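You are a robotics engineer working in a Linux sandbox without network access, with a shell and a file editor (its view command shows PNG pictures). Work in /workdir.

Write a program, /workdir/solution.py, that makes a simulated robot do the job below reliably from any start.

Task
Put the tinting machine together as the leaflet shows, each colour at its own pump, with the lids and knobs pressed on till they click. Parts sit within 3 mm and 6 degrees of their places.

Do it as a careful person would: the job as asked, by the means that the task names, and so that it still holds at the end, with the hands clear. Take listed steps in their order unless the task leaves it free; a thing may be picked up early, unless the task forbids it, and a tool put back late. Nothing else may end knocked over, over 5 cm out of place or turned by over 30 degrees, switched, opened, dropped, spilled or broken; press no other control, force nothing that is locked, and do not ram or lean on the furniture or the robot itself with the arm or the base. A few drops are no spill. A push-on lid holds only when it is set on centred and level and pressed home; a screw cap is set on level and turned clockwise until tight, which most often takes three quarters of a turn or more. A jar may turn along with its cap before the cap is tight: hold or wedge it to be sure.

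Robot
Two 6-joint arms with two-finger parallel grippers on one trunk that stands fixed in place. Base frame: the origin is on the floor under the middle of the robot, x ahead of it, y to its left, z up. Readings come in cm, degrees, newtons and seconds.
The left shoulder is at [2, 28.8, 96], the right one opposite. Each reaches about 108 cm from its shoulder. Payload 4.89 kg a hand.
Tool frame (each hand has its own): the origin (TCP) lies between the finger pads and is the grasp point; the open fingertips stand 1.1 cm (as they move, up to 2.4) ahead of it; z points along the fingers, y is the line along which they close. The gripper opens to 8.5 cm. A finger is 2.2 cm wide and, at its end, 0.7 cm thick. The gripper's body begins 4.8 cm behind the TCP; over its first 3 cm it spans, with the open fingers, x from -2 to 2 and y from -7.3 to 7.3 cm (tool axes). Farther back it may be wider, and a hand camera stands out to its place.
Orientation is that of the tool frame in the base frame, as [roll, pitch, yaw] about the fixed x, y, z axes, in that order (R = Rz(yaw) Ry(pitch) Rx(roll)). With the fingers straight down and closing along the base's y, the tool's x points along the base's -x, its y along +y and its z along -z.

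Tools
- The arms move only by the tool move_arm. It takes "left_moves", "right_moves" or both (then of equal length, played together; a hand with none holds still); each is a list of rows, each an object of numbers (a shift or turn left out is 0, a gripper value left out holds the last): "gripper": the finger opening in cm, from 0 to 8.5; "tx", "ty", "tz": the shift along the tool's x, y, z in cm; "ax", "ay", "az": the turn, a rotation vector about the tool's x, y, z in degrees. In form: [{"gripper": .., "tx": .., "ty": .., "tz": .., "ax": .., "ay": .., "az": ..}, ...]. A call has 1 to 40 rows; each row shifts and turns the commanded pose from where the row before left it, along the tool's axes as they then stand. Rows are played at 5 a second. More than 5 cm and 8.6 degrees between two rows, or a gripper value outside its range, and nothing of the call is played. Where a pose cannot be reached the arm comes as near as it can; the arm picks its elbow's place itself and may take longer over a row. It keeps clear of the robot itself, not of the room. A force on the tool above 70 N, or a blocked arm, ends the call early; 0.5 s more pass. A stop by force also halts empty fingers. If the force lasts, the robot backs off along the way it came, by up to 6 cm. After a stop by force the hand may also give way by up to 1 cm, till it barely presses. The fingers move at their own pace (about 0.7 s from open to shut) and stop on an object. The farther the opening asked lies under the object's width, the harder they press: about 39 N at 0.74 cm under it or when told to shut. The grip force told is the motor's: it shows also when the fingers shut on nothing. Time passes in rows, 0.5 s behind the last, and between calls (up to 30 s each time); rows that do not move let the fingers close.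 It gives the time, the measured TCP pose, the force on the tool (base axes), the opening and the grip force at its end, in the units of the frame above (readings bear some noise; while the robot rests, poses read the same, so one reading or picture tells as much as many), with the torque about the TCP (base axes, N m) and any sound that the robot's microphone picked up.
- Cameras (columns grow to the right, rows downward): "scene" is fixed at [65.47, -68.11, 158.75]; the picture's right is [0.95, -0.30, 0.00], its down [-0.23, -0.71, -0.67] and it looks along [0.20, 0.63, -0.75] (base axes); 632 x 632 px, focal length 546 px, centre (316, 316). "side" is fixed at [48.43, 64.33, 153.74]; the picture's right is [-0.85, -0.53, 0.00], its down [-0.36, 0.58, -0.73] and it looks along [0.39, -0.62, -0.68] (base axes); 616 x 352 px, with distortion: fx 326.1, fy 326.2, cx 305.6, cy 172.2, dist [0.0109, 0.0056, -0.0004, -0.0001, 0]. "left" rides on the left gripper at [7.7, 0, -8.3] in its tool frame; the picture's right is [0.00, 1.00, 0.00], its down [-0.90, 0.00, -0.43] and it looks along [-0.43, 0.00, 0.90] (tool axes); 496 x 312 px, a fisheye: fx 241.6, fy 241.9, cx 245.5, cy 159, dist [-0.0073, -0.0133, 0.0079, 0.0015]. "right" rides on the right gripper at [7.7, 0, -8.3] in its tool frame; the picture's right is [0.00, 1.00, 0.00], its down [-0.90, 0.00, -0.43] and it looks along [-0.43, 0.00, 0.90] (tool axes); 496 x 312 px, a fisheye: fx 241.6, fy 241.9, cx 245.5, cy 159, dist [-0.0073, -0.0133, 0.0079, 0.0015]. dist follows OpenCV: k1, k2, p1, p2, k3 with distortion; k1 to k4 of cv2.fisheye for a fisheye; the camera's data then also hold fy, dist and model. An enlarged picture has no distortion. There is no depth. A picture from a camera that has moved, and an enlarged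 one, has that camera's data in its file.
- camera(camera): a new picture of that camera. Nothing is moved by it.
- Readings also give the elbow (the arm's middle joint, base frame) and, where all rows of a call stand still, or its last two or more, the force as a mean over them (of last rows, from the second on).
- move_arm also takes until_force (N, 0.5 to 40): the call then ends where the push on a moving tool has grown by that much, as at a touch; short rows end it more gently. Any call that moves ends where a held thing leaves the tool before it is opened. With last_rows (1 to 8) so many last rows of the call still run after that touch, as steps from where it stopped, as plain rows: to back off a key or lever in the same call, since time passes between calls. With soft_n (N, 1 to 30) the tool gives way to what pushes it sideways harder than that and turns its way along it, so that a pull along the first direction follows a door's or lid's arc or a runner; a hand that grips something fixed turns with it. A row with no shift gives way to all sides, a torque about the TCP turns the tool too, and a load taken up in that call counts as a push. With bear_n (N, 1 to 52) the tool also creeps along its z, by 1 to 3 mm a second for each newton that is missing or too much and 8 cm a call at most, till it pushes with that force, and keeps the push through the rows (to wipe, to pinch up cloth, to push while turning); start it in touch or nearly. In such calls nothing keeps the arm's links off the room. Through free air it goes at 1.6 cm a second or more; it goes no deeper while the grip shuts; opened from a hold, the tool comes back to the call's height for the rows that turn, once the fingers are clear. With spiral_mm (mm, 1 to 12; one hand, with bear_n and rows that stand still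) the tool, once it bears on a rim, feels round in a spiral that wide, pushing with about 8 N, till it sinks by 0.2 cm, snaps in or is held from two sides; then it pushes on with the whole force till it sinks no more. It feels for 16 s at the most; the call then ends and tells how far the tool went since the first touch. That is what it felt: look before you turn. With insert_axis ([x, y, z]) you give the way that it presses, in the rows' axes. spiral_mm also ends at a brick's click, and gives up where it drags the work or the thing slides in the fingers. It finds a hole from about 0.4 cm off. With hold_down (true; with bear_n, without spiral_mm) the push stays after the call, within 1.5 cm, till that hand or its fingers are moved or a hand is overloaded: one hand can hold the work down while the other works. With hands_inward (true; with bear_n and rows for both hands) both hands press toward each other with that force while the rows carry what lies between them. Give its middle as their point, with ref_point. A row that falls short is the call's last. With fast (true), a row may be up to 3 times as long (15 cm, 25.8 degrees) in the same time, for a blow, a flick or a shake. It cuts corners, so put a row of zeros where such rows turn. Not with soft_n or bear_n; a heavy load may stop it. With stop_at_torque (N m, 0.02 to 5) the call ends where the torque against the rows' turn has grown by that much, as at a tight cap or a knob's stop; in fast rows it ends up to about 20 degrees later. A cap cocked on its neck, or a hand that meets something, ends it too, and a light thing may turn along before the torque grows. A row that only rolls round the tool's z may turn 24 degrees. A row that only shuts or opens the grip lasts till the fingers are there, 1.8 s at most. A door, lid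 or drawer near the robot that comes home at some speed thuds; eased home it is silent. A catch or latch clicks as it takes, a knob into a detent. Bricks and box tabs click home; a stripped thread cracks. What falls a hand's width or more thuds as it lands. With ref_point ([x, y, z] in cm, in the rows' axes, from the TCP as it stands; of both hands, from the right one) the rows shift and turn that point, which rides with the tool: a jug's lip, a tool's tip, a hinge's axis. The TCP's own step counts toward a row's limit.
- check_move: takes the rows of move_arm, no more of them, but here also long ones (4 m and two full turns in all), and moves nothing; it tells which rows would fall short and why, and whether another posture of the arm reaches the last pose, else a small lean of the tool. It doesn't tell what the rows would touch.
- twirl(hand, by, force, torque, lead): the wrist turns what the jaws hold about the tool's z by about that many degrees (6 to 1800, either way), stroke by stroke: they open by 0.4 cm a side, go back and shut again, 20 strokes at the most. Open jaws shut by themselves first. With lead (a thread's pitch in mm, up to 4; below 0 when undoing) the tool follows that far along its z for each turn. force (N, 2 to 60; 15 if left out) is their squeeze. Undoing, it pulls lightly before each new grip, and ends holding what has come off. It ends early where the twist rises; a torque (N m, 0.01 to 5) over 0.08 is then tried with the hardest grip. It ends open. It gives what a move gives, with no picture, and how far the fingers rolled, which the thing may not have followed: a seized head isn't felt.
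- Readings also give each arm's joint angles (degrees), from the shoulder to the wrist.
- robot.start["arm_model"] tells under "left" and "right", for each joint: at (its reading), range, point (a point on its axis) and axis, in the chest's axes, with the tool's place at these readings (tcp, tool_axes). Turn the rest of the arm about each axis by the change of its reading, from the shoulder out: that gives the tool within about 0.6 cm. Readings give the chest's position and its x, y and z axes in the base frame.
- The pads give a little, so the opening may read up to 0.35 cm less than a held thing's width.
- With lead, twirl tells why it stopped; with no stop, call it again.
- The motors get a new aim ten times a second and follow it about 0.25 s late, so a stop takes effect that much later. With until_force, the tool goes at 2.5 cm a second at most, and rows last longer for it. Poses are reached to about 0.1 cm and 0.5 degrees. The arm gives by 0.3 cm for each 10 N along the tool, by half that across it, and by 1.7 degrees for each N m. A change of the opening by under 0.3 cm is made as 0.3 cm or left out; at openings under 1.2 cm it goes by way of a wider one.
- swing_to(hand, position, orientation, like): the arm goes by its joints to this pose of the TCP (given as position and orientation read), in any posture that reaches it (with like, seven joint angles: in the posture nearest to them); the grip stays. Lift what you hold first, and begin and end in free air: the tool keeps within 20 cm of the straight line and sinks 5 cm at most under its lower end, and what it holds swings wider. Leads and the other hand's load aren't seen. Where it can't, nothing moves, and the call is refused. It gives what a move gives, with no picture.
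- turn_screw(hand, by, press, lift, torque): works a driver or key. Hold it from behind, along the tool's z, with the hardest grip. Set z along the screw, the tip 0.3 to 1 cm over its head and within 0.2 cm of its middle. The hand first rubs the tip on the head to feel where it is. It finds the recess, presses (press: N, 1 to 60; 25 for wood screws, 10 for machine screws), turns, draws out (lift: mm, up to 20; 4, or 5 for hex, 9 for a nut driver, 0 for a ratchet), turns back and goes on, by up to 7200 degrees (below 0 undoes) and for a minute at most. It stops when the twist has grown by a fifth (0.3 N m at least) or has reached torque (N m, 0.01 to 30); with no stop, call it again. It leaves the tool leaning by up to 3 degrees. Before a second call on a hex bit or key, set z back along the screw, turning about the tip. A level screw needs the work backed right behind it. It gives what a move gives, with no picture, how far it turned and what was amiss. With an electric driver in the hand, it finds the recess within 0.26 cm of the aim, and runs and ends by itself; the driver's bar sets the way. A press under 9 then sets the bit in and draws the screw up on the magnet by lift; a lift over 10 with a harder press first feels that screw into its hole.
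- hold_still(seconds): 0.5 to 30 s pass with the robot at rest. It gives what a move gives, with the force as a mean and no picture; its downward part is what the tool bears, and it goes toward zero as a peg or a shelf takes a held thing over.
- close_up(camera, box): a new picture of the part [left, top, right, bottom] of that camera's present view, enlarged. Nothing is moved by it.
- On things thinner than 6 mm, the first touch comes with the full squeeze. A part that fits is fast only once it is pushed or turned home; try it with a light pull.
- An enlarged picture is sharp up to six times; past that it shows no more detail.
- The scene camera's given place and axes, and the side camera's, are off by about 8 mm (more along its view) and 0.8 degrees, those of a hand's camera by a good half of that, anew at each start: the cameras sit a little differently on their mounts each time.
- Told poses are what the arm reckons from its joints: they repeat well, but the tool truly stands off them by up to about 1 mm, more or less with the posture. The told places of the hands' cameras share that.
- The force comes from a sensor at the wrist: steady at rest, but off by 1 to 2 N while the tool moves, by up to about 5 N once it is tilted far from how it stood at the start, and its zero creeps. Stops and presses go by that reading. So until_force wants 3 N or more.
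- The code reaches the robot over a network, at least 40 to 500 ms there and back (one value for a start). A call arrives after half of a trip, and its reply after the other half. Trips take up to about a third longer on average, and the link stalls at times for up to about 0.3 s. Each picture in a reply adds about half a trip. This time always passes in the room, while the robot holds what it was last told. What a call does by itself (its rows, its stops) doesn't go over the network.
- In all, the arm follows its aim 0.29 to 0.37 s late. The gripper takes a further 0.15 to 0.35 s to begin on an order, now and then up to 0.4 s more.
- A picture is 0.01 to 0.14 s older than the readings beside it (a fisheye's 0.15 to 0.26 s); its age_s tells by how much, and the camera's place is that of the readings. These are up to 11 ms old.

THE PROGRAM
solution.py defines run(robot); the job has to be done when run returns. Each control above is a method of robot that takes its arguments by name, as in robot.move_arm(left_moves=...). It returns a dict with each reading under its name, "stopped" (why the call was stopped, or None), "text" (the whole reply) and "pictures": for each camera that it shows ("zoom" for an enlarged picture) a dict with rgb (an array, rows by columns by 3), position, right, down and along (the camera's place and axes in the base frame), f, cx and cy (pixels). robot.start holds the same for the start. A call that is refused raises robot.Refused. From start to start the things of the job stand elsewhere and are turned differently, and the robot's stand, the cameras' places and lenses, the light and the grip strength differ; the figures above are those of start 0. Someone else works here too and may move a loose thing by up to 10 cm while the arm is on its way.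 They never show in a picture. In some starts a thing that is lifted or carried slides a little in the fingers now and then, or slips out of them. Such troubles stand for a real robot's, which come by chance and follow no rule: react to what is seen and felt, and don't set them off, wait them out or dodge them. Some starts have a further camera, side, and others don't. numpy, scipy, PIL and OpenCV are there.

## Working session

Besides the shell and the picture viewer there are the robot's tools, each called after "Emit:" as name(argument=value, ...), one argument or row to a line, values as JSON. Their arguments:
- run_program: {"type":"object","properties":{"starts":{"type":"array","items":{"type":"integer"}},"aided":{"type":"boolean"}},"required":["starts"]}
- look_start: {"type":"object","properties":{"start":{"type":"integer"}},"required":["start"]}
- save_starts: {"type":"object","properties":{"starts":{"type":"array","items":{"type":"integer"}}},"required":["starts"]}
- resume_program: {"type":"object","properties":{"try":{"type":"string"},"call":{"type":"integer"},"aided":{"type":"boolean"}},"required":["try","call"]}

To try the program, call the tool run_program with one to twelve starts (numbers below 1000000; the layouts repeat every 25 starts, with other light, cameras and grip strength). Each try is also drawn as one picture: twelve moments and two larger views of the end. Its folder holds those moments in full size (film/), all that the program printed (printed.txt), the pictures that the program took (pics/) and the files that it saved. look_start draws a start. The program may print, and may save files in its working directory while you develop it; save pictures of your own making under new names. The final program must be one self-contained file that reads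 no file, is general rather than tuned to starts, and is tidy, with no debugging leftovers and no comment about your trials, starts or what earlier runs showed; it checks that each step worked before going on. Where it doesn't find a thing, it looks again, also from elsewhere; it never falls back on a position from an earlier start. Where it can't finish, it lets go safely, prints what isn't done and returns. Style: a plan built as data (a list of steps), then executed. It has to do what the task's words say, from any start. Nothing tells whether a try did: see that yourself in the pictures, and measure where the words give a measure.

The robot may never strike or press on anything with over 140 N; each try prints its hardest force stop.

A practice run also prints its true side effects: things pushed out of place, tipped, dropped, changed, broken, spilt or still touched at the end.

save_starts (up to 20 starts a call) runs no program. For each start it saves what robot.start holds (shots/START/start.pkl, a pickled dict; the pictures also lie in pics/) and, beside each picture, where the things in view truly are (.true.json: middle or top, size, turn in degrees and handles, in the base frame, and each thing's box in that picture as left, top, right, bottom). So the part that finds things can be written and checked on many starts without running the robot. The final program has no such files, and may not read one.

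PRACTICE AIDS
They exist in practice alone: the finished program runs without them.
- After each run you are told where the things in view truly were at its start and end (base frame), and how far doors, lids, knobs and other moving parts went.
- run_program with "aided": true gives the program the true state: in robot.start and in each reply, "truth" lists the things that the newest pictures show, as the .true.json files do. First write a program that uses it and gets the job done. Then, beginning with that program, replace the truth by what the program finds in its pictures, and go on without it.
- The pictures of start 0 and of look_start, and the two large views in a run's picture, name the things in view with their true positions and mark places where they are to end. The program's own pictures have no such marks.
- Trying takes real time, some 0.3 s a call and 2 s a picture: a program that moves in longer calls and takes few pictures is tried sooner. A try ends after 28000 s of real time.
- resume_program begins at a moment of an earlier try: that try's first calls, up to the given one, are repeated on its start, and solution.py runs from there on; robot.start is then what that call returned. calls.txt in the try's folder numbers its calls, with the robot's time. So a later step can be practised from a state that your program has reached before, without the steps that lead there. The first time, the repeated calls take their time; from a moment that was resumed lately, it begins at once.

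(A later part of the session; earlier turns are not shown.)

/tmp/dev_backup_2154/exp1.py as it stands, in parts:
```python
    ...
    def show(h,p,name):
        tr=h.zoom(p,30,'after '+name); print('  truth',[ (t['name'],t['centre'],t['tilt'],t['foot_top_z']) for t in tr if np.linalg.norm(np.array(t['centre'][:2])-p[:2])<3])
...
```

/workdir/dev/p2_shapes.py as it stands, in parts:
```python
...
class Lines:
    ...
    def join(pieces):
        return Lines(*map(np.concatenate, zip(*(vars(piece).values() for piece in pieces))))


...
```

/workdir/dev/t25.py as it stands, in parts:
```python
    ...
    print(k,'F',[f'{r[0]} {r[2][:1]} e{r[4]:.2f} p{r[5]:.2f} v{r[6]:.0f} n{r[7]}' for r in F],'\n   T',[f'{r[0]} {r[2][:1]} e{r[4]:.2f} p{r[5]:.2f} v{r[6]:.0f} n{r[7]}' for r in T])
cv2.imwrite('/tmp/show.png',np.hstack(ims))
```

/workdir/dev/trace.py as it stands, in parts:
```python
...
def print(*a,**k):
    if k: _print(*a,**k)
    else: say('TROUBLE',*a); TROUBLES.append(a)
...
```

Emit:
run_program(
  starts=[50025,61201,7302,88403,904,12305,4456,777007,33333],
)

```text
start 50025: the program ran to its end; ended at 948 s after 456 calls; force stops 0; side effects: none; picture: runs/025_start50025/film.png
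truly, at the start (base frame, cm): tinting machine middle [81.6, -3.0, 85.0], turned -90.0 degrees; red canister middle [86.6, 21.0, 84.7], turned -73.0 degrees; stirring paddle middle [97.9, -17.7, 82.1], turned -90.0 degrees; red plunger middle [90.7, -41.1, 84.2], turned -120.0 degrees; yellow canister middle [87.1, 33.2, 84.7], turned -90.0 degrees; stirring paddle middle [94.8, -12.0, 81.9], turned 163.0 degrees; yellow plunger middle [82.9, -42.2, 84.2], turned -156.0 degrees; blue canister middle [92.8, 12.1, 84.8], turned -85.0 degrees; stirring paddle middle [97.9, -33.7, 82.9], turned -92.0 degrees; blue plunger middle [71.5, -14.8, 84.2], turned -161.0 degrees; canister lid middle [76.5, 38.6, 81.3], turned -144.0 degrees; grey stirrer knob middle [70.7, -22.6, 81.8], turned -84.0 degrees; canister lid middle [73.2, 25.6, 81.6], turned -162.0 degrees; grey stirrer knob middle [76.3, -30.3, 81.8], turned -25.0 degrees; canister lid middle [76.8, 15.8, 81.6], turned -90.0 degrees; grey stirrer knob middle [72.4, -35.4, 81.8], turned 45.0 degrees
truly, at the end (base frame, cm): tinting machine middle [81.6, -3.0, 85.0], turned -90.0 degrees; red canister middle [84.8, 6.0, 87.3], turned -102.0 degrees; stirring paddle middle [84.9, -2.9, 88.7], turned -115.0 degrees; red plunger middle [78.4, 6.0, 87.4], turned -70.0 degrees; yellow canister middle [84.9, -3.0, 87.3], turned -118.0 degrees; stirring paddle middle [84.9, -11.9, 88.7], turned -23.0 degrees; yellow plunger middle [78.4, -3.0, 87.4], turned -125.0 degrees; blue canister middle [84.9, -11.9, 87.3], turned -133.0 degrees; stirring paddle middle [84.9, 6.1, 88.7], turned -114.0 degrees; blue plunger middle [78.4, -12.0, 87.4], turned -140.0 degrees; canister lid middle [84.9, -3.0, 91.1], turned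 94.0 degrees; grey stirrer knob middle [84.9, -2.9, 93.5], turned -55.0 degrees; canister lid middle [84.8, 6.0, 91.1], turned 178.0 degrees; grey stirrer knob middle [84.9, -11.9, 93.5], turned -12.0 degrees; canister lid middle [84.9, -11.9, 91.1], turned -150.0 degrees; grey stirrer knob middle [84.9, 6.1, 93.5], turned 85.0 degrees

start 61201: the program ran to its end; ended at 816 s after 439 calls; force stops 0; side effects: none; picture: runs/025_start61201/film.png
truly, at the start (base frame, cm): tinting machine middle [66.6, 2.0, 85.0], turned -90.0 degrees; red canister middle [70.5, 30.2, 84.7], turned -74.0 degrees; stirring paddle middle [79.9, -14.0, 85.5], turned -157.0 degrees; red plunger middle [77.1, -6.2, 84.2], turned 47.0 degrees; yellow canister middle [71.3, 44.2, 84.3], turned 127.0 degrees; stirring paddle middle [74.9, -25.5, 85.7], turned 14.0 degrees; yellow plunger middle [56.8, -41.4, 81.0], turned 20.0 degrees; blue canister middle [79.5, 28.6, 84.8], turned -97.0 degrees; stirring paddle middle [72.0, -34.2, 85.7], turned 73.0 degrees; blue plunger middle [78.9, -32.5, 83.3], turned 71.0 degrees; canister lid middle [59.6, 42.9, 81.4], turned -127.0 degrees; grey stirrer knob middle [61.3, -19.9, 81.8], turned -179.0 degrees; canister lid middle [61.8, 29.6, 81.6], turned -90.0 degrees; grey stirrer knob middle [56.3, -24.9, 81.8], turned 139.0 degrees; canister lid middle [61.9, 22.4, 81.6], turned -179.0 degrees; grey stirrer knob middle [62.8, -32.2, 81.8], turned 140.0 degrees
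truly, at the end (base frame, cm): tinting machine middle [66.6, 2.0, 85.0], turned -90.0 degrees; red canister middle [69.9, 11.0, 87.3], turned -107.0 degrees; stirring paddle middle [69.9, -7.0, 88.7], turned -135.0 degrees; red plunger middle [63.4, 11.0, 87.4], turned 65.0 degrees; yellow canister middle [69.9, 2.0, 87.3], turned 32.0 degrees; stirring paddle middle [69.9, 2.0, 88.7], turned 43.0 degrees; yellow plunger middle [63.4, 2.0, 87.4], turned -167.0 degrees; blue canister middle [69.9, -7.0, 87.3], turned -139.0 degrees; stirring paddle middle [69.8, 11.1, 88.7], turned 121.0 degrees; blue plunger middle [63.5, -7.0, 87.4], turned 79.0 degrees; canister lid middle [69.9, 2.0, 91.1], turned -162.0 degrees; grey stirrer knob middle [69.9, -7.0, 93.5], turned -173.0 degrees; canister lid middle [69.9, 11.0, 91.1], turned -52.0 degrees; grey stirrer knob middle [69.8, 11.1, 93.5], turned 167.0 degrees; canister lid middle [69.9, -7.0, 91.1], turned 159.0 degrees; grey stirrer knob middle [69.9, 2.0, 93.5], turned 169.0 degrees
mount lid 1 of 3: the fingers missed the part

start 7302: the program ran to its end; ended at 876 s after 442 calls; force stops 0; side effects: none; picture: runs/025_start7302/film.png
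truly, at the start (base frame, cm): tinting machine middle [78.5, -7.8, 85.0], turned 92.0 degrees; red canister middle [81.9, 18.7, 84.7], turned 65.0 degrees; stirring paddle middle [74.9, -27.7, 85.7], turned -26.0 degrees; red plunger middle [64.0, -21.3, 84.2], turned 23.0 degrees; yellow canister middle [83.7, 28.9, 84.6], turned 119.0 degrees; stirring paddle middle [78.4, -36.0, 85.7], turned -45.0 degrees; yellow plunger middle [83.8, -45.7, 83.3], turned 62.0 degrees; blue canister middle [77.1, 11.4, 84.7], turned -90.0 degrees; stirring paddle middle [88.5, -21.7, 82.1], turned 161.0 degrees; blue plunger middle [63.9, -11.7, 84.2], turned 172.0 degrees; canister lid middle [69.2, 31.7, 81.6], turned 157.0 degrees; grey stirrer knob middle [66.5, -32.6, 81.8], turned -36.0 degrees; canister lid middle [64.4, 20.3, 81.6], turned 86.0 degrees; grey stirrer knob middle [66.0, -39.5, 81.8], turned -171.0 degrees; canister lid middle [64.6, 9.8, 81.6], turned -157.0 degrees; grey stirrer knob middle [70.6, -49.6, 81.2], turned 69.0 degrees
truly, at the end (base frame, cm): tinting machine middle [78.5, -7.8, 85.0], turned 92.0 degrees; red canister middle [75.7, -16.9, 87.3], turned 33.0 degrees; stirring paddle middle [75.7, -16.9, 88.7], turned -19.0 degrees; red plunger middle [82.0, -16.7, 87.4], turned 20.0 degrees; yellow canister middle [75.3, -7.9, 87.3], turned 87.0 degrees; stirring paddle middle [75.3, -7.9, 88.7], turned -17.0 degrees; yellow plunger middle [81.7, -7.7, 87.4], turned 49.0 degrees; blue canister middle [75.0, 1.1, 87.3], turned -123.0 degrees; stirring paddle middle [75.1, 1.1, 88.7], turned 22.0 degrees; blue plunger middle [81.3, 1.3, 87.4], turned 169.0 degrees; canister lid middle [75.0, 1.1, 91.1], turned 133.0 degrees; grey stirrer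 knob middle [75.3, -7.9, 93.5], turned -23.0 degrees; canister lid middle [75.3, -7.9, 91.1], turned 75.0 degrees; grey stirrer knob middle [75.7, -16.9, 93.5], turned -155.0 degrees; canister lid middle [75.7, -16.9, 91.1], turned 180.0 degrees; grey stirrer knob middle [75.1, 1.1, 93.5], turned 152.0 degrees

start 88403: the program ran to its end; ended at 871 s after 451 calls; force stops 0; side effects: none; picture: runs/025_start88403/film.png
truly, at the start (base frame, cm): tinting machine middle [66.6, 12.0, 85.0], turned -90.0 degrees; red canister middle [69.7, 34.9, 84.7], turned -27.0 degrees; stirring paddle middle [80.1, 14.5, 85.5], turned 177.0 degrees; red plunger middle [66.4, -16.0, 84.2], turned -90.0 degrees; yellow canister middle [72.1, 48.2, 84.7], turned -90.0 degrees; stirring paddle middle [73.4, -16.0, 85.7], turned -45.0 degrees; yellow plunger middle [69.9, -30.9, 81.4], turned -173.0 degrees; blue canister middle [79.2, 24.1, 84.8], turned -167.0 degrees; stirring paddle middle [78.4, -26.1, 85.8], turned 169.0 degrees; blue plunger middle [59.1, -10.8, 84.2], turned -153.0 degrees; canister lid middle [63.8, 52.9, 81.4], turned 9.0 degrees; grey stirrer knob middle [57.2, -5.1, 81.8], turned -87.0 degrees; canister lid middle [59.7, 44.4, 81.6], turned 78.0 degrees; grey stirrer knob middle [62.0, -17.2, 81.8], turned -117.0 degrees; canister lid middle [57.2, 31.4, 81.6], turned 22.0 degrees; grey stirrer knob middle [56.8, -19.7, 81.8], turned -46.0 degrees
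truly, at the end (base frame, cm): tinting machine middle [66.6, 12.0, 85.0], turned -90.0 degrees; red canister middle [69.9, 21.0, 87.3], turned -38.0 degrees; stirring paddle middle [69.9, 2.9, 88.7], turned 164.0 degrees; red plunger middle [63.4, 21.0, 87.4], turned -64.0 degrees; yellow canister middle [69.8, 12.0, 87.3], turned -144.0 degrees; stirring paddle middle [69.9, 21.0, 88.7], turned -8.0 degrees; yellow plunger middle [63.4, 12.0, 87.4], turned -72.0 degrees; blue canister middle [69.8, 3.0, 87.3], turned 149.0 degrees; stirring paddle middle [69.8, 12.1, 88.7], turned -154.0 degrees; blue plunger middle [63.5, 3.0, 87.4], turned -157.0 degrees; canister lid middle [69.8, 3.0, 91.1], turned -80.0 degrees; grey stirrer knob middle [69.9, 2.9, 93.5], turned -132.0 degrees; canister lid middle [69.8, 12.0, 91.1], turned 44.0 degrees; grey stirrer knob middle [69.8, 12.1, 93.5], turned -63.0 degrees; canister lid middle [69.9, 21.0, 91.1], turned 29.0 degrees; grey stirrer knob middle [69.9, 21.0, 93.5], turned 34.0 degrees
mount canister 1 of 3: the part slipped out
mount knob 1 of 3: the fingers missed the part

start 904: the program ran to its end; ended at 844 s after 440 calls; force stops 0; side effects: none; picture: runs/025_start904/film.png
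truly, at the start (base frame, cm): tinting machine middle [66.5, -7.8, 85.0], turned -89.0 degrees; red canister middle [76.6, 22.0, 84.7], turned 100.0 degrees; stirring paddle middle [77.0, -28.9, 85.7], turned 26.0 degrees; red plunger middle [55.7, -12.3, 84.2], turned 118.0 degrees; yellow canister middle [76.9, 29.8, 84.7], turned 6.0 degrees; stirring paddle middle [66.2, -30.3, 85.7], turned 27.0 degrees; yellow plunger middle [57.5, -49.5, 83.3], turned -150.0 degrees; blue canister middle [72.9, 11.1, 84.7], turned -15.0 degrees; stirring paddle middle [77.7, -43.5, 85.7], turned -8.0 degrees; blue plunger middle [81.0, -8.3, 81.3], turned -97.0 degrees; canister lid middle [62.2, 33.4, 81.4], turned 168.0 degrees; grey stirrer knob middle [60.0, -31.3, 81.8], turned 1.0 degrees; canister lid middle [63.8, 19.8, 81.6], turned 167.0 degrees; grey stirrer knob middle [60.5, -39.0, 81.8], turned 67.0 degrees; canister lid middle [61.3, 10.9, 81.6], turned -89.0 degrees; grey stirrer knob middle [64.8, -49.6, 80.9], turned 64.0 degrees
truly, at the end (base frame, cm): tinting machine middle [66.5, -7.8, 85.0], turned -89.0 degrees; red canister middle [69.5, 1.2, 87.3], turned 72.0 degrees; stirring paddle middle [69.9, -16.7, 88.7], turned 37.0 degrees; red plunger middle [63.1, 1.2, 87.4], turned 138.0 degrees; yellow canister middle [69.7, -7.8, 87.3], turned -73.0 degrees; stirring paddle middle [69.6, 1.3, 88.7], turned 48.0 degrees; yellow plunger middle [63.3, -7.8, 87.4], turned -138.0 degrees; blue canister middle [69.8, -16.7, 87.3], turned -94.0 degrees; stirring paddle middle [69.8, -7.8, 88.7], turned 25.0 degrees; blue plunger middle [63.4, -16.8, 87.4], turned -167.0 degrees; canister lid middle [69.5, 1.2, 91.1], turned 73.0 degrees; grey stirrer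 knob middle [69.8, -7.8, 93.5], turned 21.0 degrees; canister lid middle [69.7, -7.8, 91.1], turned 148.0 degrees; grey stirrer knob middle [69.6, 1.3, 93.5], turned 99.0 degrees; canister lid middle [69.8, -16.7, 91.1], turned -78.0 degrees; grey stirrer knob middle [69.9, -16.7, 93.5], turned 167.0 degrees

start 12305: the program ran to its end; ended at 1025 s after 487 calls; force stops 0; side effects: none; picture: runs/025_start12305/film.png
truly, at the start (base frame, cm): tinting machine middle [71.6, 2.0, 85.0], turned -90.0 degrees; red canister middle [77.1, 29.8, 84.7], turned -90.0 degrees; stirring paddle middle [92.0, 1.5, 82.7], turned -79.0 degrees; red plunger middle [72.8, -41.6, 81.0], turned 32.0 degrees; yellow canister middle [77.6, 43.5, 84.4], turned -29.0 degrees; stirring paddle middle [85.1, -9.6, 85.5], turned -99.0 degrees; yellow plunger middle [78.1, -33.2, 84.2], turned -14.0 degrees; blue canister middle [77.1, 21.4, 84.7], turned -90.0 degrees; stirring paddle middle [76.8, -24.5, 85.7], turned -60.0 degrees; blue plunger middle [81.7, 8.6, 84.2], turned -18.0 degrees; canister lid middle [62.0, 38.7, 81.6], turned -54.0 degrees; grey stirrer knob middle [69.4, -16.2, 81.8], turned 3.0 degrees; canister lid middle [66.8, 29.6, 81.6], turned -90.0 degrees; grey stirrer knob middle [70.5, -21.5, 81.8], turned 65.0 degrees; canister lid middle [66.8, 20.8, 81.6], turned -90.0 degrees; grey stirrer knob middle [64.9, -30.7, 81.8], turned -73.0 degrees
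truly, at the end (base frame, cm): tinting machine middle [71.6, 2.0, 85.0], turned -90.0 degrees; red canister middle [74.8, 10.9, 87.3], turned -162.0 degrees; stirring paddle middle [74.9, -7.0, 88.7], turned -68.0 degrees; red plunger middle [68.4, 10.9, 87.4], turned -170.0 degrees; yellow canister middle [74.9, 2.0, 87.3], turned -133.0 degrees; stirring paddle middle [75.0, 2.0, 88.7], turned -83.0 degrees; yellow plunger middle [68.4, 1.9, 87.4], turned -33.0 degrees; blue canister middle [74.8, -7.0, 87.3], turned -122.0 degrees; stirring paddle middle [74.9, 10.9, 88.7], turned -21.0 degrees; blue plunger middle [68.4, -7.0, 87.4], turned -44.0 degrees; canister lid middle [74.8, 10.9, 91.1], turned -76.0 degrees; grey stirrer knob middle [74.9, -7.0, 93.5], turned 92.0 degrees; canister lid middle [74.9, 2.0, 91.1], turned -112.0 degrees; grey stirrer knob middle [75.0, 2.0, 93.5], turned 41.0 degrees; canister lid middle [74.8, -7.0, 91.1], turned -113.0 degrees; grey stirrer knob middle [74.9, 10.9, 93.5], turned -47.0 degrees
mount paddle 3 of 3: the fingers missed the part
mount lid 3 of 3: the fingers missed the part

start 4456: the program ran to its end; ended at 848 s after 428 calls; force stops 0; side effects: none; picture: runs/025_start4456/film.png
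truly, at the start (base frame, cm): tinting machine middle [76.9, 10.2, 84.9], turned 175.0 degrees; red canister middle [83.0, 26.7, 84.8], turned 75.0 degrees; stirring paddle middle [78.1, -2.3, 85.7], turned -176.0 degrees; red plunger middle [75.8, -29.5, 83.3], turned -31.0 degrees; yellow canister middle [64.0, 23.4, 84.7], turned 12.0 degrees; stirring paddle middle [84.7, -11.2, 85.5], turned 153.0 degrees; yellow plunger middle [63.2, -22.8, 84.2], turned 121.0 degrees; blue canister middle [83.6, 38.5, 84.8], turned -177.0 degrees; stirring paddle middle [67.9, -16.9, 85.7], turned -179.0 degrees; blue plunger middle [69.6, -10.7, 84.2], turned -121.0 degrees; canister lid middle [68.7, 48.8, 81.6], turned 95.0 degrees; grey stirrer knob middle [60.6, -10.1, 81.8], turned -131.0 degrees; canister lid middle [66.8, 39.6, 81.6], turned -90.0 degrees; grey stirrer knob middle [60.6, -16.5, 81.8], turned 109.0 degrees; canister lid middle [66.8, 30.8, 81.6], turned -90.0 degrees; grey stirrer knob middle [64.8, -27.7, 81.8], turned -118.0 degrees
truly, at the end (base frame, cm): tinting machine middle [76.9, 10.2, 84.9], turned 175.0 degrees; red canister middle [85.6, 6.2, 87.1], turned 37.0 degrees; stirring paddle middle [76.7, 7.1, 88.7], turned -164.0 degrees; red plunger middle [86.1, 12.6, 87.2], turned -20.0 degrees; yellow canister middle [76.7, 7.1, 87.2], turned -26.0 degrees; stirring paddle middle [67.8, 7.9, 88.7], turned -178.0 degrees; yellow plunger middle [77.2, 13.4, 87.3], turned -178.0 degrees; blue canister middle [67.7, 7.8, 87.3], turned 125.0 degrees; stirring paddle middle [85.6, 6.3, 88.6], turned -157.0 degrees; blue plunger middle [68.2, 14.1, 87.4], turned -70.0 degrees; canister lid middle [67.8, 7.8, 91.1], turned 58.0 degrees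; grey stirrer knob middle [67.8, 7.9, 93.5], turned -116.0 degrees; canister lid middle [85.6, 6.2, 91.0], turned -108.0 degrees; grey stirrer knob middle [85.7, 6.3, 93.4], turned 151.0 degrees; canister lid middle [76.7, 7.1, 91.1], turned -104.0 degrees; grey stirrer knob middle [76.8, 7.1, 93.4], turned -176.0 degrees
mount lid 2 of 3: the part is not seen where it was

start 777007: the program ran to its end; ended at 894 s after 419 calls; force stops 0; side effects: none; picture: runs/025_start777007/film.png
truly, at the start (base frame, cm): tinting machine middle [76.6, 2.0, 85.0], turned -90.0 degrees; red canister middle [86.3, 31.0, 84.7], turned -18.0 degrees; stirring paddle middle [83.4, -18.0, 85.7], turned -45.0 degrees; red plunger middle [66.8, -14.4, 84.2], turned 100.0 degrees; yellow canister middle [87.4, 43.5, 84.4], turned 128.0 degrees; stirring paddle middle [83.4, -26.0, 85.7], turned -45.0 degrees; yellow plunger middle [85.8, -39.7, 83.3], turned -167.0 degrees; blue canister middle [82.1, 21.4, 84.7], turned -90.0 degrees; stirring paddle middle [76.1, -40.2, 84.9], turned -20.0 degrees; blue plunger middle [88.6, 7.9, 83.3], turned -77.0 degrees; canister lid middle [68.4, 43.3, 81.4], turned -140.0 degrees; grey stirrer knob middle [69.4, -20.6, 81.8], turned -18.0 degrees; canister lid middle [70.2, 30.2, 81.6], turned -122.0 degrees; grey stirrer knob middle [68.8, -29.3, 81.8], turned -10.0 degrees; canister lid middle [71.8, 20.8, 81.6], turned -90.0 degrees; grey stirrer knob middle [67.5, -35.3, 81.8], turned -33.0 degrees
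truly, at the end (base frame, cm): tinting machine middle [76.6, 2.0, 85.0], turned -90.0 degrees; red canister middle [79.8, 11.0, 87.3], turned -33.0 degrees; stirring paddle middle [79.9, -6.9, 88.7], turned -39.0 degrees; red plunger middle [73.4, 10.9, 87.4], turned 126.0 degrees; yellow canister middle [79.9, 2.0, 87.3], turned 0.0 degrees; stirring paddle middle [80.0, 2.0, 88.7], turned -18.0 degrees; yellow plunger middle [73.4, 2.0, 87.4], turned -132.0 degrees; blue canister middle [79.9, -7.0, 87.3], turned -105.0 degrees; stirring paddle middle [79.9, 11.0, 88.7], turned 26.0 degrees; blue plunger middle [73.4, -7.0, 87.4], turned -52.0 degrees; canister lid middle [79.8, 11.0, 91.1], turned 112.0 degrees; grey stirrer knob middle [79.9, -6.9, 93.5], turned 27.0 degrees; canister lid middle [79.9, 2.0, 91.1], turned -137.0 degrees; grey stirrer knob middle [80.0, 2.0, 93.5], turned 15.0 degrees; canister lid middle [79.9, -7.0, 91.1], turned -75.0 degrees; grey stirrer knob middle [79.9, 11.0, 93.5], turned 15.0 degrees

start 33333: the program ran to its end; ended at 937 s after 433 calls; force stops 0; side effects: none; picture: runs/025_start33333/film.png
truly, at the start (base frame, cm): tinting machine middle [76.6, 2.0, 85.0], turned -90.0 degrees; red canister middle [83.3, 30.8, 84.7], turned 84.0 degrees; stirring paddle middle [87.1, -18.3, 85.7], turned 179.0 degrees; red plunger middle [66.1, -18.2, 84.2], turned -163.0 degrees; yellow canister middle [85.9, 40.4, 84.7], turned -29.0 degrees; stirring paddle middle [83.4, -26.0, 85.7], turned -45.0 degrees; yellow plunger middle [77.0, -36.8, 84.2], turned 173.0 degrees; blue canister middle [86.3, 21.5, 84.7], turned 54.0 degrees; stirring paddle middle [87.3, -37.8, 85.7], turned 11.0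 degrees; blue plunger middle [66.3, 12.0, 84.2], turned -14.0 degrees; canister lid middle [71.8, 38.4, 81.6], turned -90.0 degrees; grey stirrer knob middle [72.2, -18.7, 81.8], turned 122.0 degrees; canister lid middle [71.8, 29.6, 81.6], turned -90.0 degrees; grey stirrer knob middle [72.7, -26.4, 81.8], turned -53.0 degrees; canister lid middle [67.6, 20.5, 81.6], turned -92.0 degrees; grey stirrer knob middle [68.1, -34.7, 81.8], turned 81.0 degrees
truly, at the end (base frame, cm): tinting machine middle [76.6, 2.0, 85.0], turned -90.0 degrees; red canister middle [79.9, 11.0, 87.3], turned 83.0 degrees; stirring paddle middle [79.9, -7.0, 88.7], turned -171.0 degrees; red plunger middle [73.4, 11.0, 87.4], turned -143.0 degrees; yellow canister middle [79.9, 2.0, 87.3], turned -79.0 degrees; stirring paddle middle [79.9, 11.0, 88.7], turned -15.0 degrees; yellow plunger middle [73.5, 2.0, 87.4], turned -157.0 degrees; blue canister middle [79.9, -7.0, 87.3], turned 24.0 degrees; stirring paddle middle [79.9, 2.0, 88.7], turned 50.0 degrees; blue plunger middle [73.4, -7.1, 87.4], turned -26.0 degrees; canister lid middle [79.9, 2.0, 91.1], turned -110.0 degrees; grey stirrer knob middle [79.9, -7.0, 93.5], turned 97.0 degrees; canister lid middle [79.9, -7.0, 91.1], turned -121.0 degrees; grey stirrer knob middle [79.9, 2.0, 93.5], turned -32.0 degrees; canister lid middle [79.9, 11.0, 91.1], turned -52.0 degrees; grey stirrer knob middle [79.9, 11.0, 93.5], turned 131.0 degrees
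mount knob 3 of 3: the fingers missed the part
```

```bash
cd /workdir; grep -h -o "TROUBLE.*" runs/01[5-9]*/trace.txt runs/02*/trace.txt | sed 's/.*: //' | sort | uniq -c; ls runs/025_start61201 runs/025_start61201/pics | head -24; grep -B6 -A4 "fingers missed" runs/01[5-9]*/trace.txt runs/02*/trace.txt | cut -c6-170 | head -50
```

```text
      1 a canister is not in its seat
      3 a canister was not found
      4 a lid was not found
     20 a paddle was not found
     17 a plunger was not found
      1 inspect the machine; take the hands away
      1 it does not click
      7 it sits badly in the hand
      1 mount canister 2 of 3; mount canister 3 of 3; mount paddle 1 of 3; mount paddle 2 of 3; mount paddle 3 of 3; mount lid 1 of 3; mount lid 2 of 3; mount lid 3 of 3; mount knob 1 of 3; mount knob 2 of 3; mount knob 3 of 3; mount plunger 1 of 3; mount plunger 2 of 3; mount plunger 3 of 3; inspect the machine; take the hands away
      1 mount lid 3 of 3; mount knob 1 of 3; mount knob 2 of 3; mount knob 3 of 3; mount plunger 1 of 3; mount plunger 2 of 3; mount plunger 3 of 3; inspect the machine; take the hands away
      1 mount paddle 2 of 3; mount paddle 3 of 3; mount lid 1 of 3; mount lid 2 of 3; mount lid 3 of 3; mount knob 1 of 3; mount knob 2 of 3; mount knob 3 of 3; mount plunger 1 of 3; mount plunger 2 of 3; mount plunger 3 of 3; inspect the machine; take the hands away
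      3 mount paddle 3 of 3; mount lid 1 of 3; mount lid 2 of 3; mount lid 3 of 3; mount knob 1 of 3; mount knob 2 of 3; mount knob 3 of 3; mount plunger 1 of 3; mount plunger 2 of 3; mount plunger 3 of 3; inspect the machine; take the hands away
      1 mount paddle 3 of 3; mount lid 1 of 3; mount lid 2 of 3; mount lid 3 of 3; mount knob 1 of 3; mount knob 2 of 3; mount knob 3 of 3; mount plunger 1 of 3; mount plunger 2 of 3; mount plunger 3 of 3; take the hands away
      2 mount plunger 1 of 3; mount plunger 2 of 3; mount plunger 3 of 3; inspect the machine; take the hands away
      1 mount plunger 1 of 3; mount plunger 2 of 3; mount plunger 3 of 3; take the hands away
      2 mount plunger 3 of 3; inspect the machine
      1 mount plunger 3 of 3; take the hands away
      6 no clear way for the hand
      1 no grip was found that mounts it
      4 no way to grip it
      7 something is in the fingers' way
      2 the fingers missed the part
      6 the hand was stopped on its way, or lost its hold
      1 the machine is not where it was
      2 the part does not go in
      4 the part is not seen where it was
     16 the part is not where it was
     54 the part slipped out
runs/025_start61201:
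calls.txt
film
film.png
pics
printed.txt
solution.py

runs/025_start61201/pics:
000_left.json
000_left.png
000_right.json
000_right.png
000_scene.json
000_scene.png
000_side.json
000_side.png
004_zoom.json
004_zoom.png
007_zoom.json
007_zoom.png
009_zoom.json
009_zoom.png
012_zoom.json
018_start731205/trace.txt- 291.2    seat moved [0.04 0.07 0.03] aside [0. 0.] Me 0.56
018_start731205/trace.txt- 307.3        move_arm {'until_force': 6} STOP stopped in row 5 (right hand): the force on the tool changed by as muc heard None F [-1.0, -
018_start731205/trace.txt- 307.3    short 0.26 True {'search': False} F [-1.  -1.   1.6] lateral [-0.02  0.  ]
018_start731205/trace.txt- 311.4    mounted paddle True e0.46 p0.42 ev19 off [-0.03  0.17  0.4 ] tilt 1.3  pic 45
018_start731205/trace.txt- 311.4 pick paddle [92.   1.5 82.8] t90 left cost 14.6 w3.25 th100 lean10 station None
018_start731205/trace.txt- 335.6    hover e0.69 p1.00 ev62 moved [-0.07 -0.01  0.1 ]  pic 46
018_start731205/trace.txt: 345.8 TROUBLE mount paddle 3 of 3: the fingers missed the part
018_start731205/trace.txt- 345.8   free hands [('left', None, 4.83), ('right', None, 2.37)]
018_start731205/trace.txt- 351.0   locate paddle [91.95  1.53 82.85]
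018_start731205/trace.txt- 357.0    located [92.    1.57 82.75]  pic 49
018_start731205/trace.txt- 357.0 pick paddle [92.   1.6 82.7] t90 left cost 14.5 w0.76 th110 lean22 station None

021_start129/trace.txt- 296.0        move_arm {'until_force': 6} STOP stopped in row 7 (right hand): the force on the tool changed by as muc heard None F [-0.7, 0.5,
021_start129/trace.txt- 296.0    short -0.01 True {'search': False} F [-0.7  0.5  1.6] lateral [0.03 0.03]
021_start129/trace.txt- 300.0    mounted paddle True e0.45 p0.76 ev21 off [-0.04 -0.11  0.36] tilt 1.3 err [ 0.   -0.11  0.02] tilt 0.1/0 pic 44
021_start129/trace.txt- 300.0   INJECT flip paddle 90 3.875333066108479
021_start129/trace.txt- 300.0 pick paddle [ 77.6 -43.5  85.8] t0 right cost 3.9 w3.25 th40 lean40 station None
021_start129/trace.txt- 308.1    hover e0.64 p1.00 ev49 moved [-0.06 -0.02 -0.02] err [-0.11 -0.01  0.04] tilt 0.8/0 pic 45
021_start129/trace.txt: 319.9 TROUBLE mount paddle 2 of 3: the fingers missed the part
021_start129/trace.txt- 319.9   free hands [('left', None, 6.8), ('right', None, 4.89)]
021_start129/trace.txt- 325.0   locate paddle [ 77.59 -43.51  85.74]
021_start129/trace.txt- 332.6    located [ 77.66 -43.5   85.76] err [-0.04  0.    0.06] tilt 0.0/0 pic 48
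021_start129/trace.txt- 332.6 pick paddle [ 77.7 -43.5  85.8] t0 right cost 1.3 w0.76 th-0 lean0 station 0.0
```

```bash
cd /workdir; python - <<'EOF'
import json,glob
for run in ('025_start61201','025_start88403','025_start12305','025_start33333'):
    L=[l.split() for l in open(f'runs/{run}/calls.txt')]
    s=''.join('P' if l[3]=='close_up' else 'm' for l in L)
    cu=[(int(l[0]),float(l[1])) for l in L if l[3]=='close_up']
    print(run,' '.join(f'{a}' for a,b in cu[21:]))
EOF
cat runs/025_start61201/pics/$(ls runs/025_start61201/pics | grep json | tail -1) | head -c 600
```

```text
025_start61201 46 48 50 52 54 56 58 67 75 77 86 97 99 107 115 118 120 122 124 132 143 145 152 163 165 174 183 186 188 190 192 204 206 208 210 212 214 216 224 231 237 239 248 255 261 263 272 280 286 289 298 305 312 314 323 330 336 338 347 357 365 367 369 371 373 375 377 379 386 395 397 404 412 414 423 431 434 436 438
025_start88403 46 48 50 52 61 63 65 67 74 85 87 95 103 105 112 120 122 124 126 129 131 133 135 144 153 155 163 171 174 183 193 195 197 199 201 203 205 207 216 224 230 232 241 251 257 259 265 276 282 285 297 299 301 303 310 319 325 327 334 341 349 351 360 370 378 380 382 384 386 393 404 406 415 423 425 432 443 446 448 450
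025_start12305 46 48 50 52 54 56 59 61 63 65 67 69 72 74 76 78 87 98 100 109 118 120 129 137 139 141 143 146 148 150 152 159 170 172 179 190 193 205 207 209 211 223 225 227 229 238 247 249 251 253 255 261 268 274 276 285 292 298 300 309 311 313 315 321 328 336 339 348 355 363 365 374 381 387 389 398 407 415 417 419 421 423 430 441 444 453 461 464 471 479 482 484 486
025_start33333 46 48 50 52 54 56 58 67 75 77 84 95 97 106 114 117 119 121 123 125 127 129 138 146 148 155 166 168 175 186 188 191 193 195 197 204 214 220 222 228 235 241 243 250 261 267 270 277 284 292 294 301 308 314 316 327 329 331 333 335 337 339 345 355 362 364 373 384 387 394 405 408 415 425 428 430 432
{"position": [52.03, 10.76, 109.68], "right": [0.251, 0.9679, 0.0032], "down": [0.6793, -0.1785, 0.7118], "along": [0.6896, -0.1765, -0.7024], "f": 288.8, "cx": 357.2, "cy": 317.3, "age_s": 0.2}
```

```bash
cd /workdir; cat > dev/pics.py <<'EOF'
import sys,cv2,numpy as np
rows=[]
for a in sys.argv[1:]:
    run,ns=a.split(':'); ims=[]
    for n in ns.split(','):
        im=cv2.imread(f'runs/{run}/pics/{int(n):03d}_zoom.png'); im=cv2.resize(im,(330,int(330*im.shape[0]/im.shape[1]))); im=cv2.copyMakeBorder(im[:330],0,max(330-im.shape[0],0),0,0,0); cv2.putText(im,n,(5,20),0,.7,(0,255,0),2); ims.append(im)
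    rows.append(np.hstack(ims))
w=max(r.shape[1] for r in rows); cv2.imwrite('/tmp/show.png',np.vstack([cv2.copyMakeBorder(r,0,0,0,w-r.shape[1],0) for r in rows]))
EOF
python dev/pics.py 025_start61201:192,206,212,216 025_start33333:316,329,335,339 025_start12305:300,311,313,315; sed -n 190,204p runs/025_start61201/calls.txt | tr '\n' ';'
```

```text
190 351.6 s close_up;191 355.9 s move_arm;192 355.9 s close_up;193 357.3 s move_arm;194 358.6 s move_arm;195 359.8 s move_arm;196 362.9 s move_arm;197 365.4 s move_arm;198 366.6 s move_arm;199 367.9 s move_arm;200 369.0 s move_arm;201 371.8 s move_arm;202 372.9 s move_arm;203 375.2 s move_arm;204 375.2 s close_up;[ WARN:0@0.016] global loadsave.cpp:275 findDecoder imread_('runs/025_start61201/pics/206_zoom.png'): can't open/read file: check file path/integrity
Traceback (most recent call last):
  File "/workdir/dev/pics.py", line 6, in <module>
    im=cv2.imread(f'runs/{run}/pics/{int(n):03d}_zoom.png'); im=cv2.resize(im,(330,int(330*im.shape[0]/im.shape[1]))); im=cv2.copyMakeBorder(im[:330],0,max(330-im.shape[0],0),0,0,0); cv2.putText(im,n,(5,20),0,.7,(0,255,0),2); ims.append(im)
                                                                                           ^^^^^^^^
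AttributeError: 'NoneType' object has no attribute 'shape'
```

```bash
cd /workdir; ls runs/025_start61201/pics | grep png | sed 's/_zoom.png//' | tr '\n' ' '; echo; ls runs/025_start33333/pics | grep png | sed 's/_zoom.png//' | tr '\n' ' '
```

```text
000_left.png 000_right.png 000_scene.png 000_side.png 004 007 009 012 014 016 019 021 023 026 028 032 034 037 039 041 044 046 048 051 053 056 058 060 063 065 067 070 081 091 093 104 117 119 129 138 142 144 146 149 158 170 172 180 192 194 204 214 218 220 222 224 237 239 241 244 246 248 250 259 266 273 275 285 292 299 301 311 319 325 329 338 346 353 355 365 372 379 381 390 401 409 411 413 415 417 419 421 423 431 440 442 450 458 460 470 478 481 484 486 
000_left.png 000_right.png 000_scene.png 000_side.png 004 007 009 012 014 017 019 022 024 027 029 034 036 039 041 044 046 049 051 054 056 059 061 063 066 069 071 074 085 094 097 105 118 120 131 140 144 146 148 151 153 155 157 167 177 179 187 199 201 209 221 223 227 229 231 233 241 251 258 260 267 274 281 283 290 302 309 312 319 327 335 338 345 352 359 361 372 375 377 379 381 383 385 391 402 409 411 421 432 436 443 454 458 465 475 479 481 483 
```

```bash
cd /workdir; python - <<'EOF'
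s=open('dev/pics.py').read()
s=s.replace("run,ns=a.split(':'); ims=[]","run,ns=a.split(':'); ims=[]; import glob; F=dict(zip([l.split()[0] for l in open(f'runs/{run}/calls.txt') if 'close_up' in l],sorted(glob.glob(f'runs/{run}/pics/*_zoom.png'))))")
s=s.replace("f'runs/{run}/pics/{int(n):03d}_zoom.png'","F[n]")
open('dev/pics.py','w').write(s)
EOF
python dev/pics.py 025_start61201:192,204,206,216 025_start33333:316,327,335,339 025_start12305:300,309,313,315
```

```text
(no output)
```

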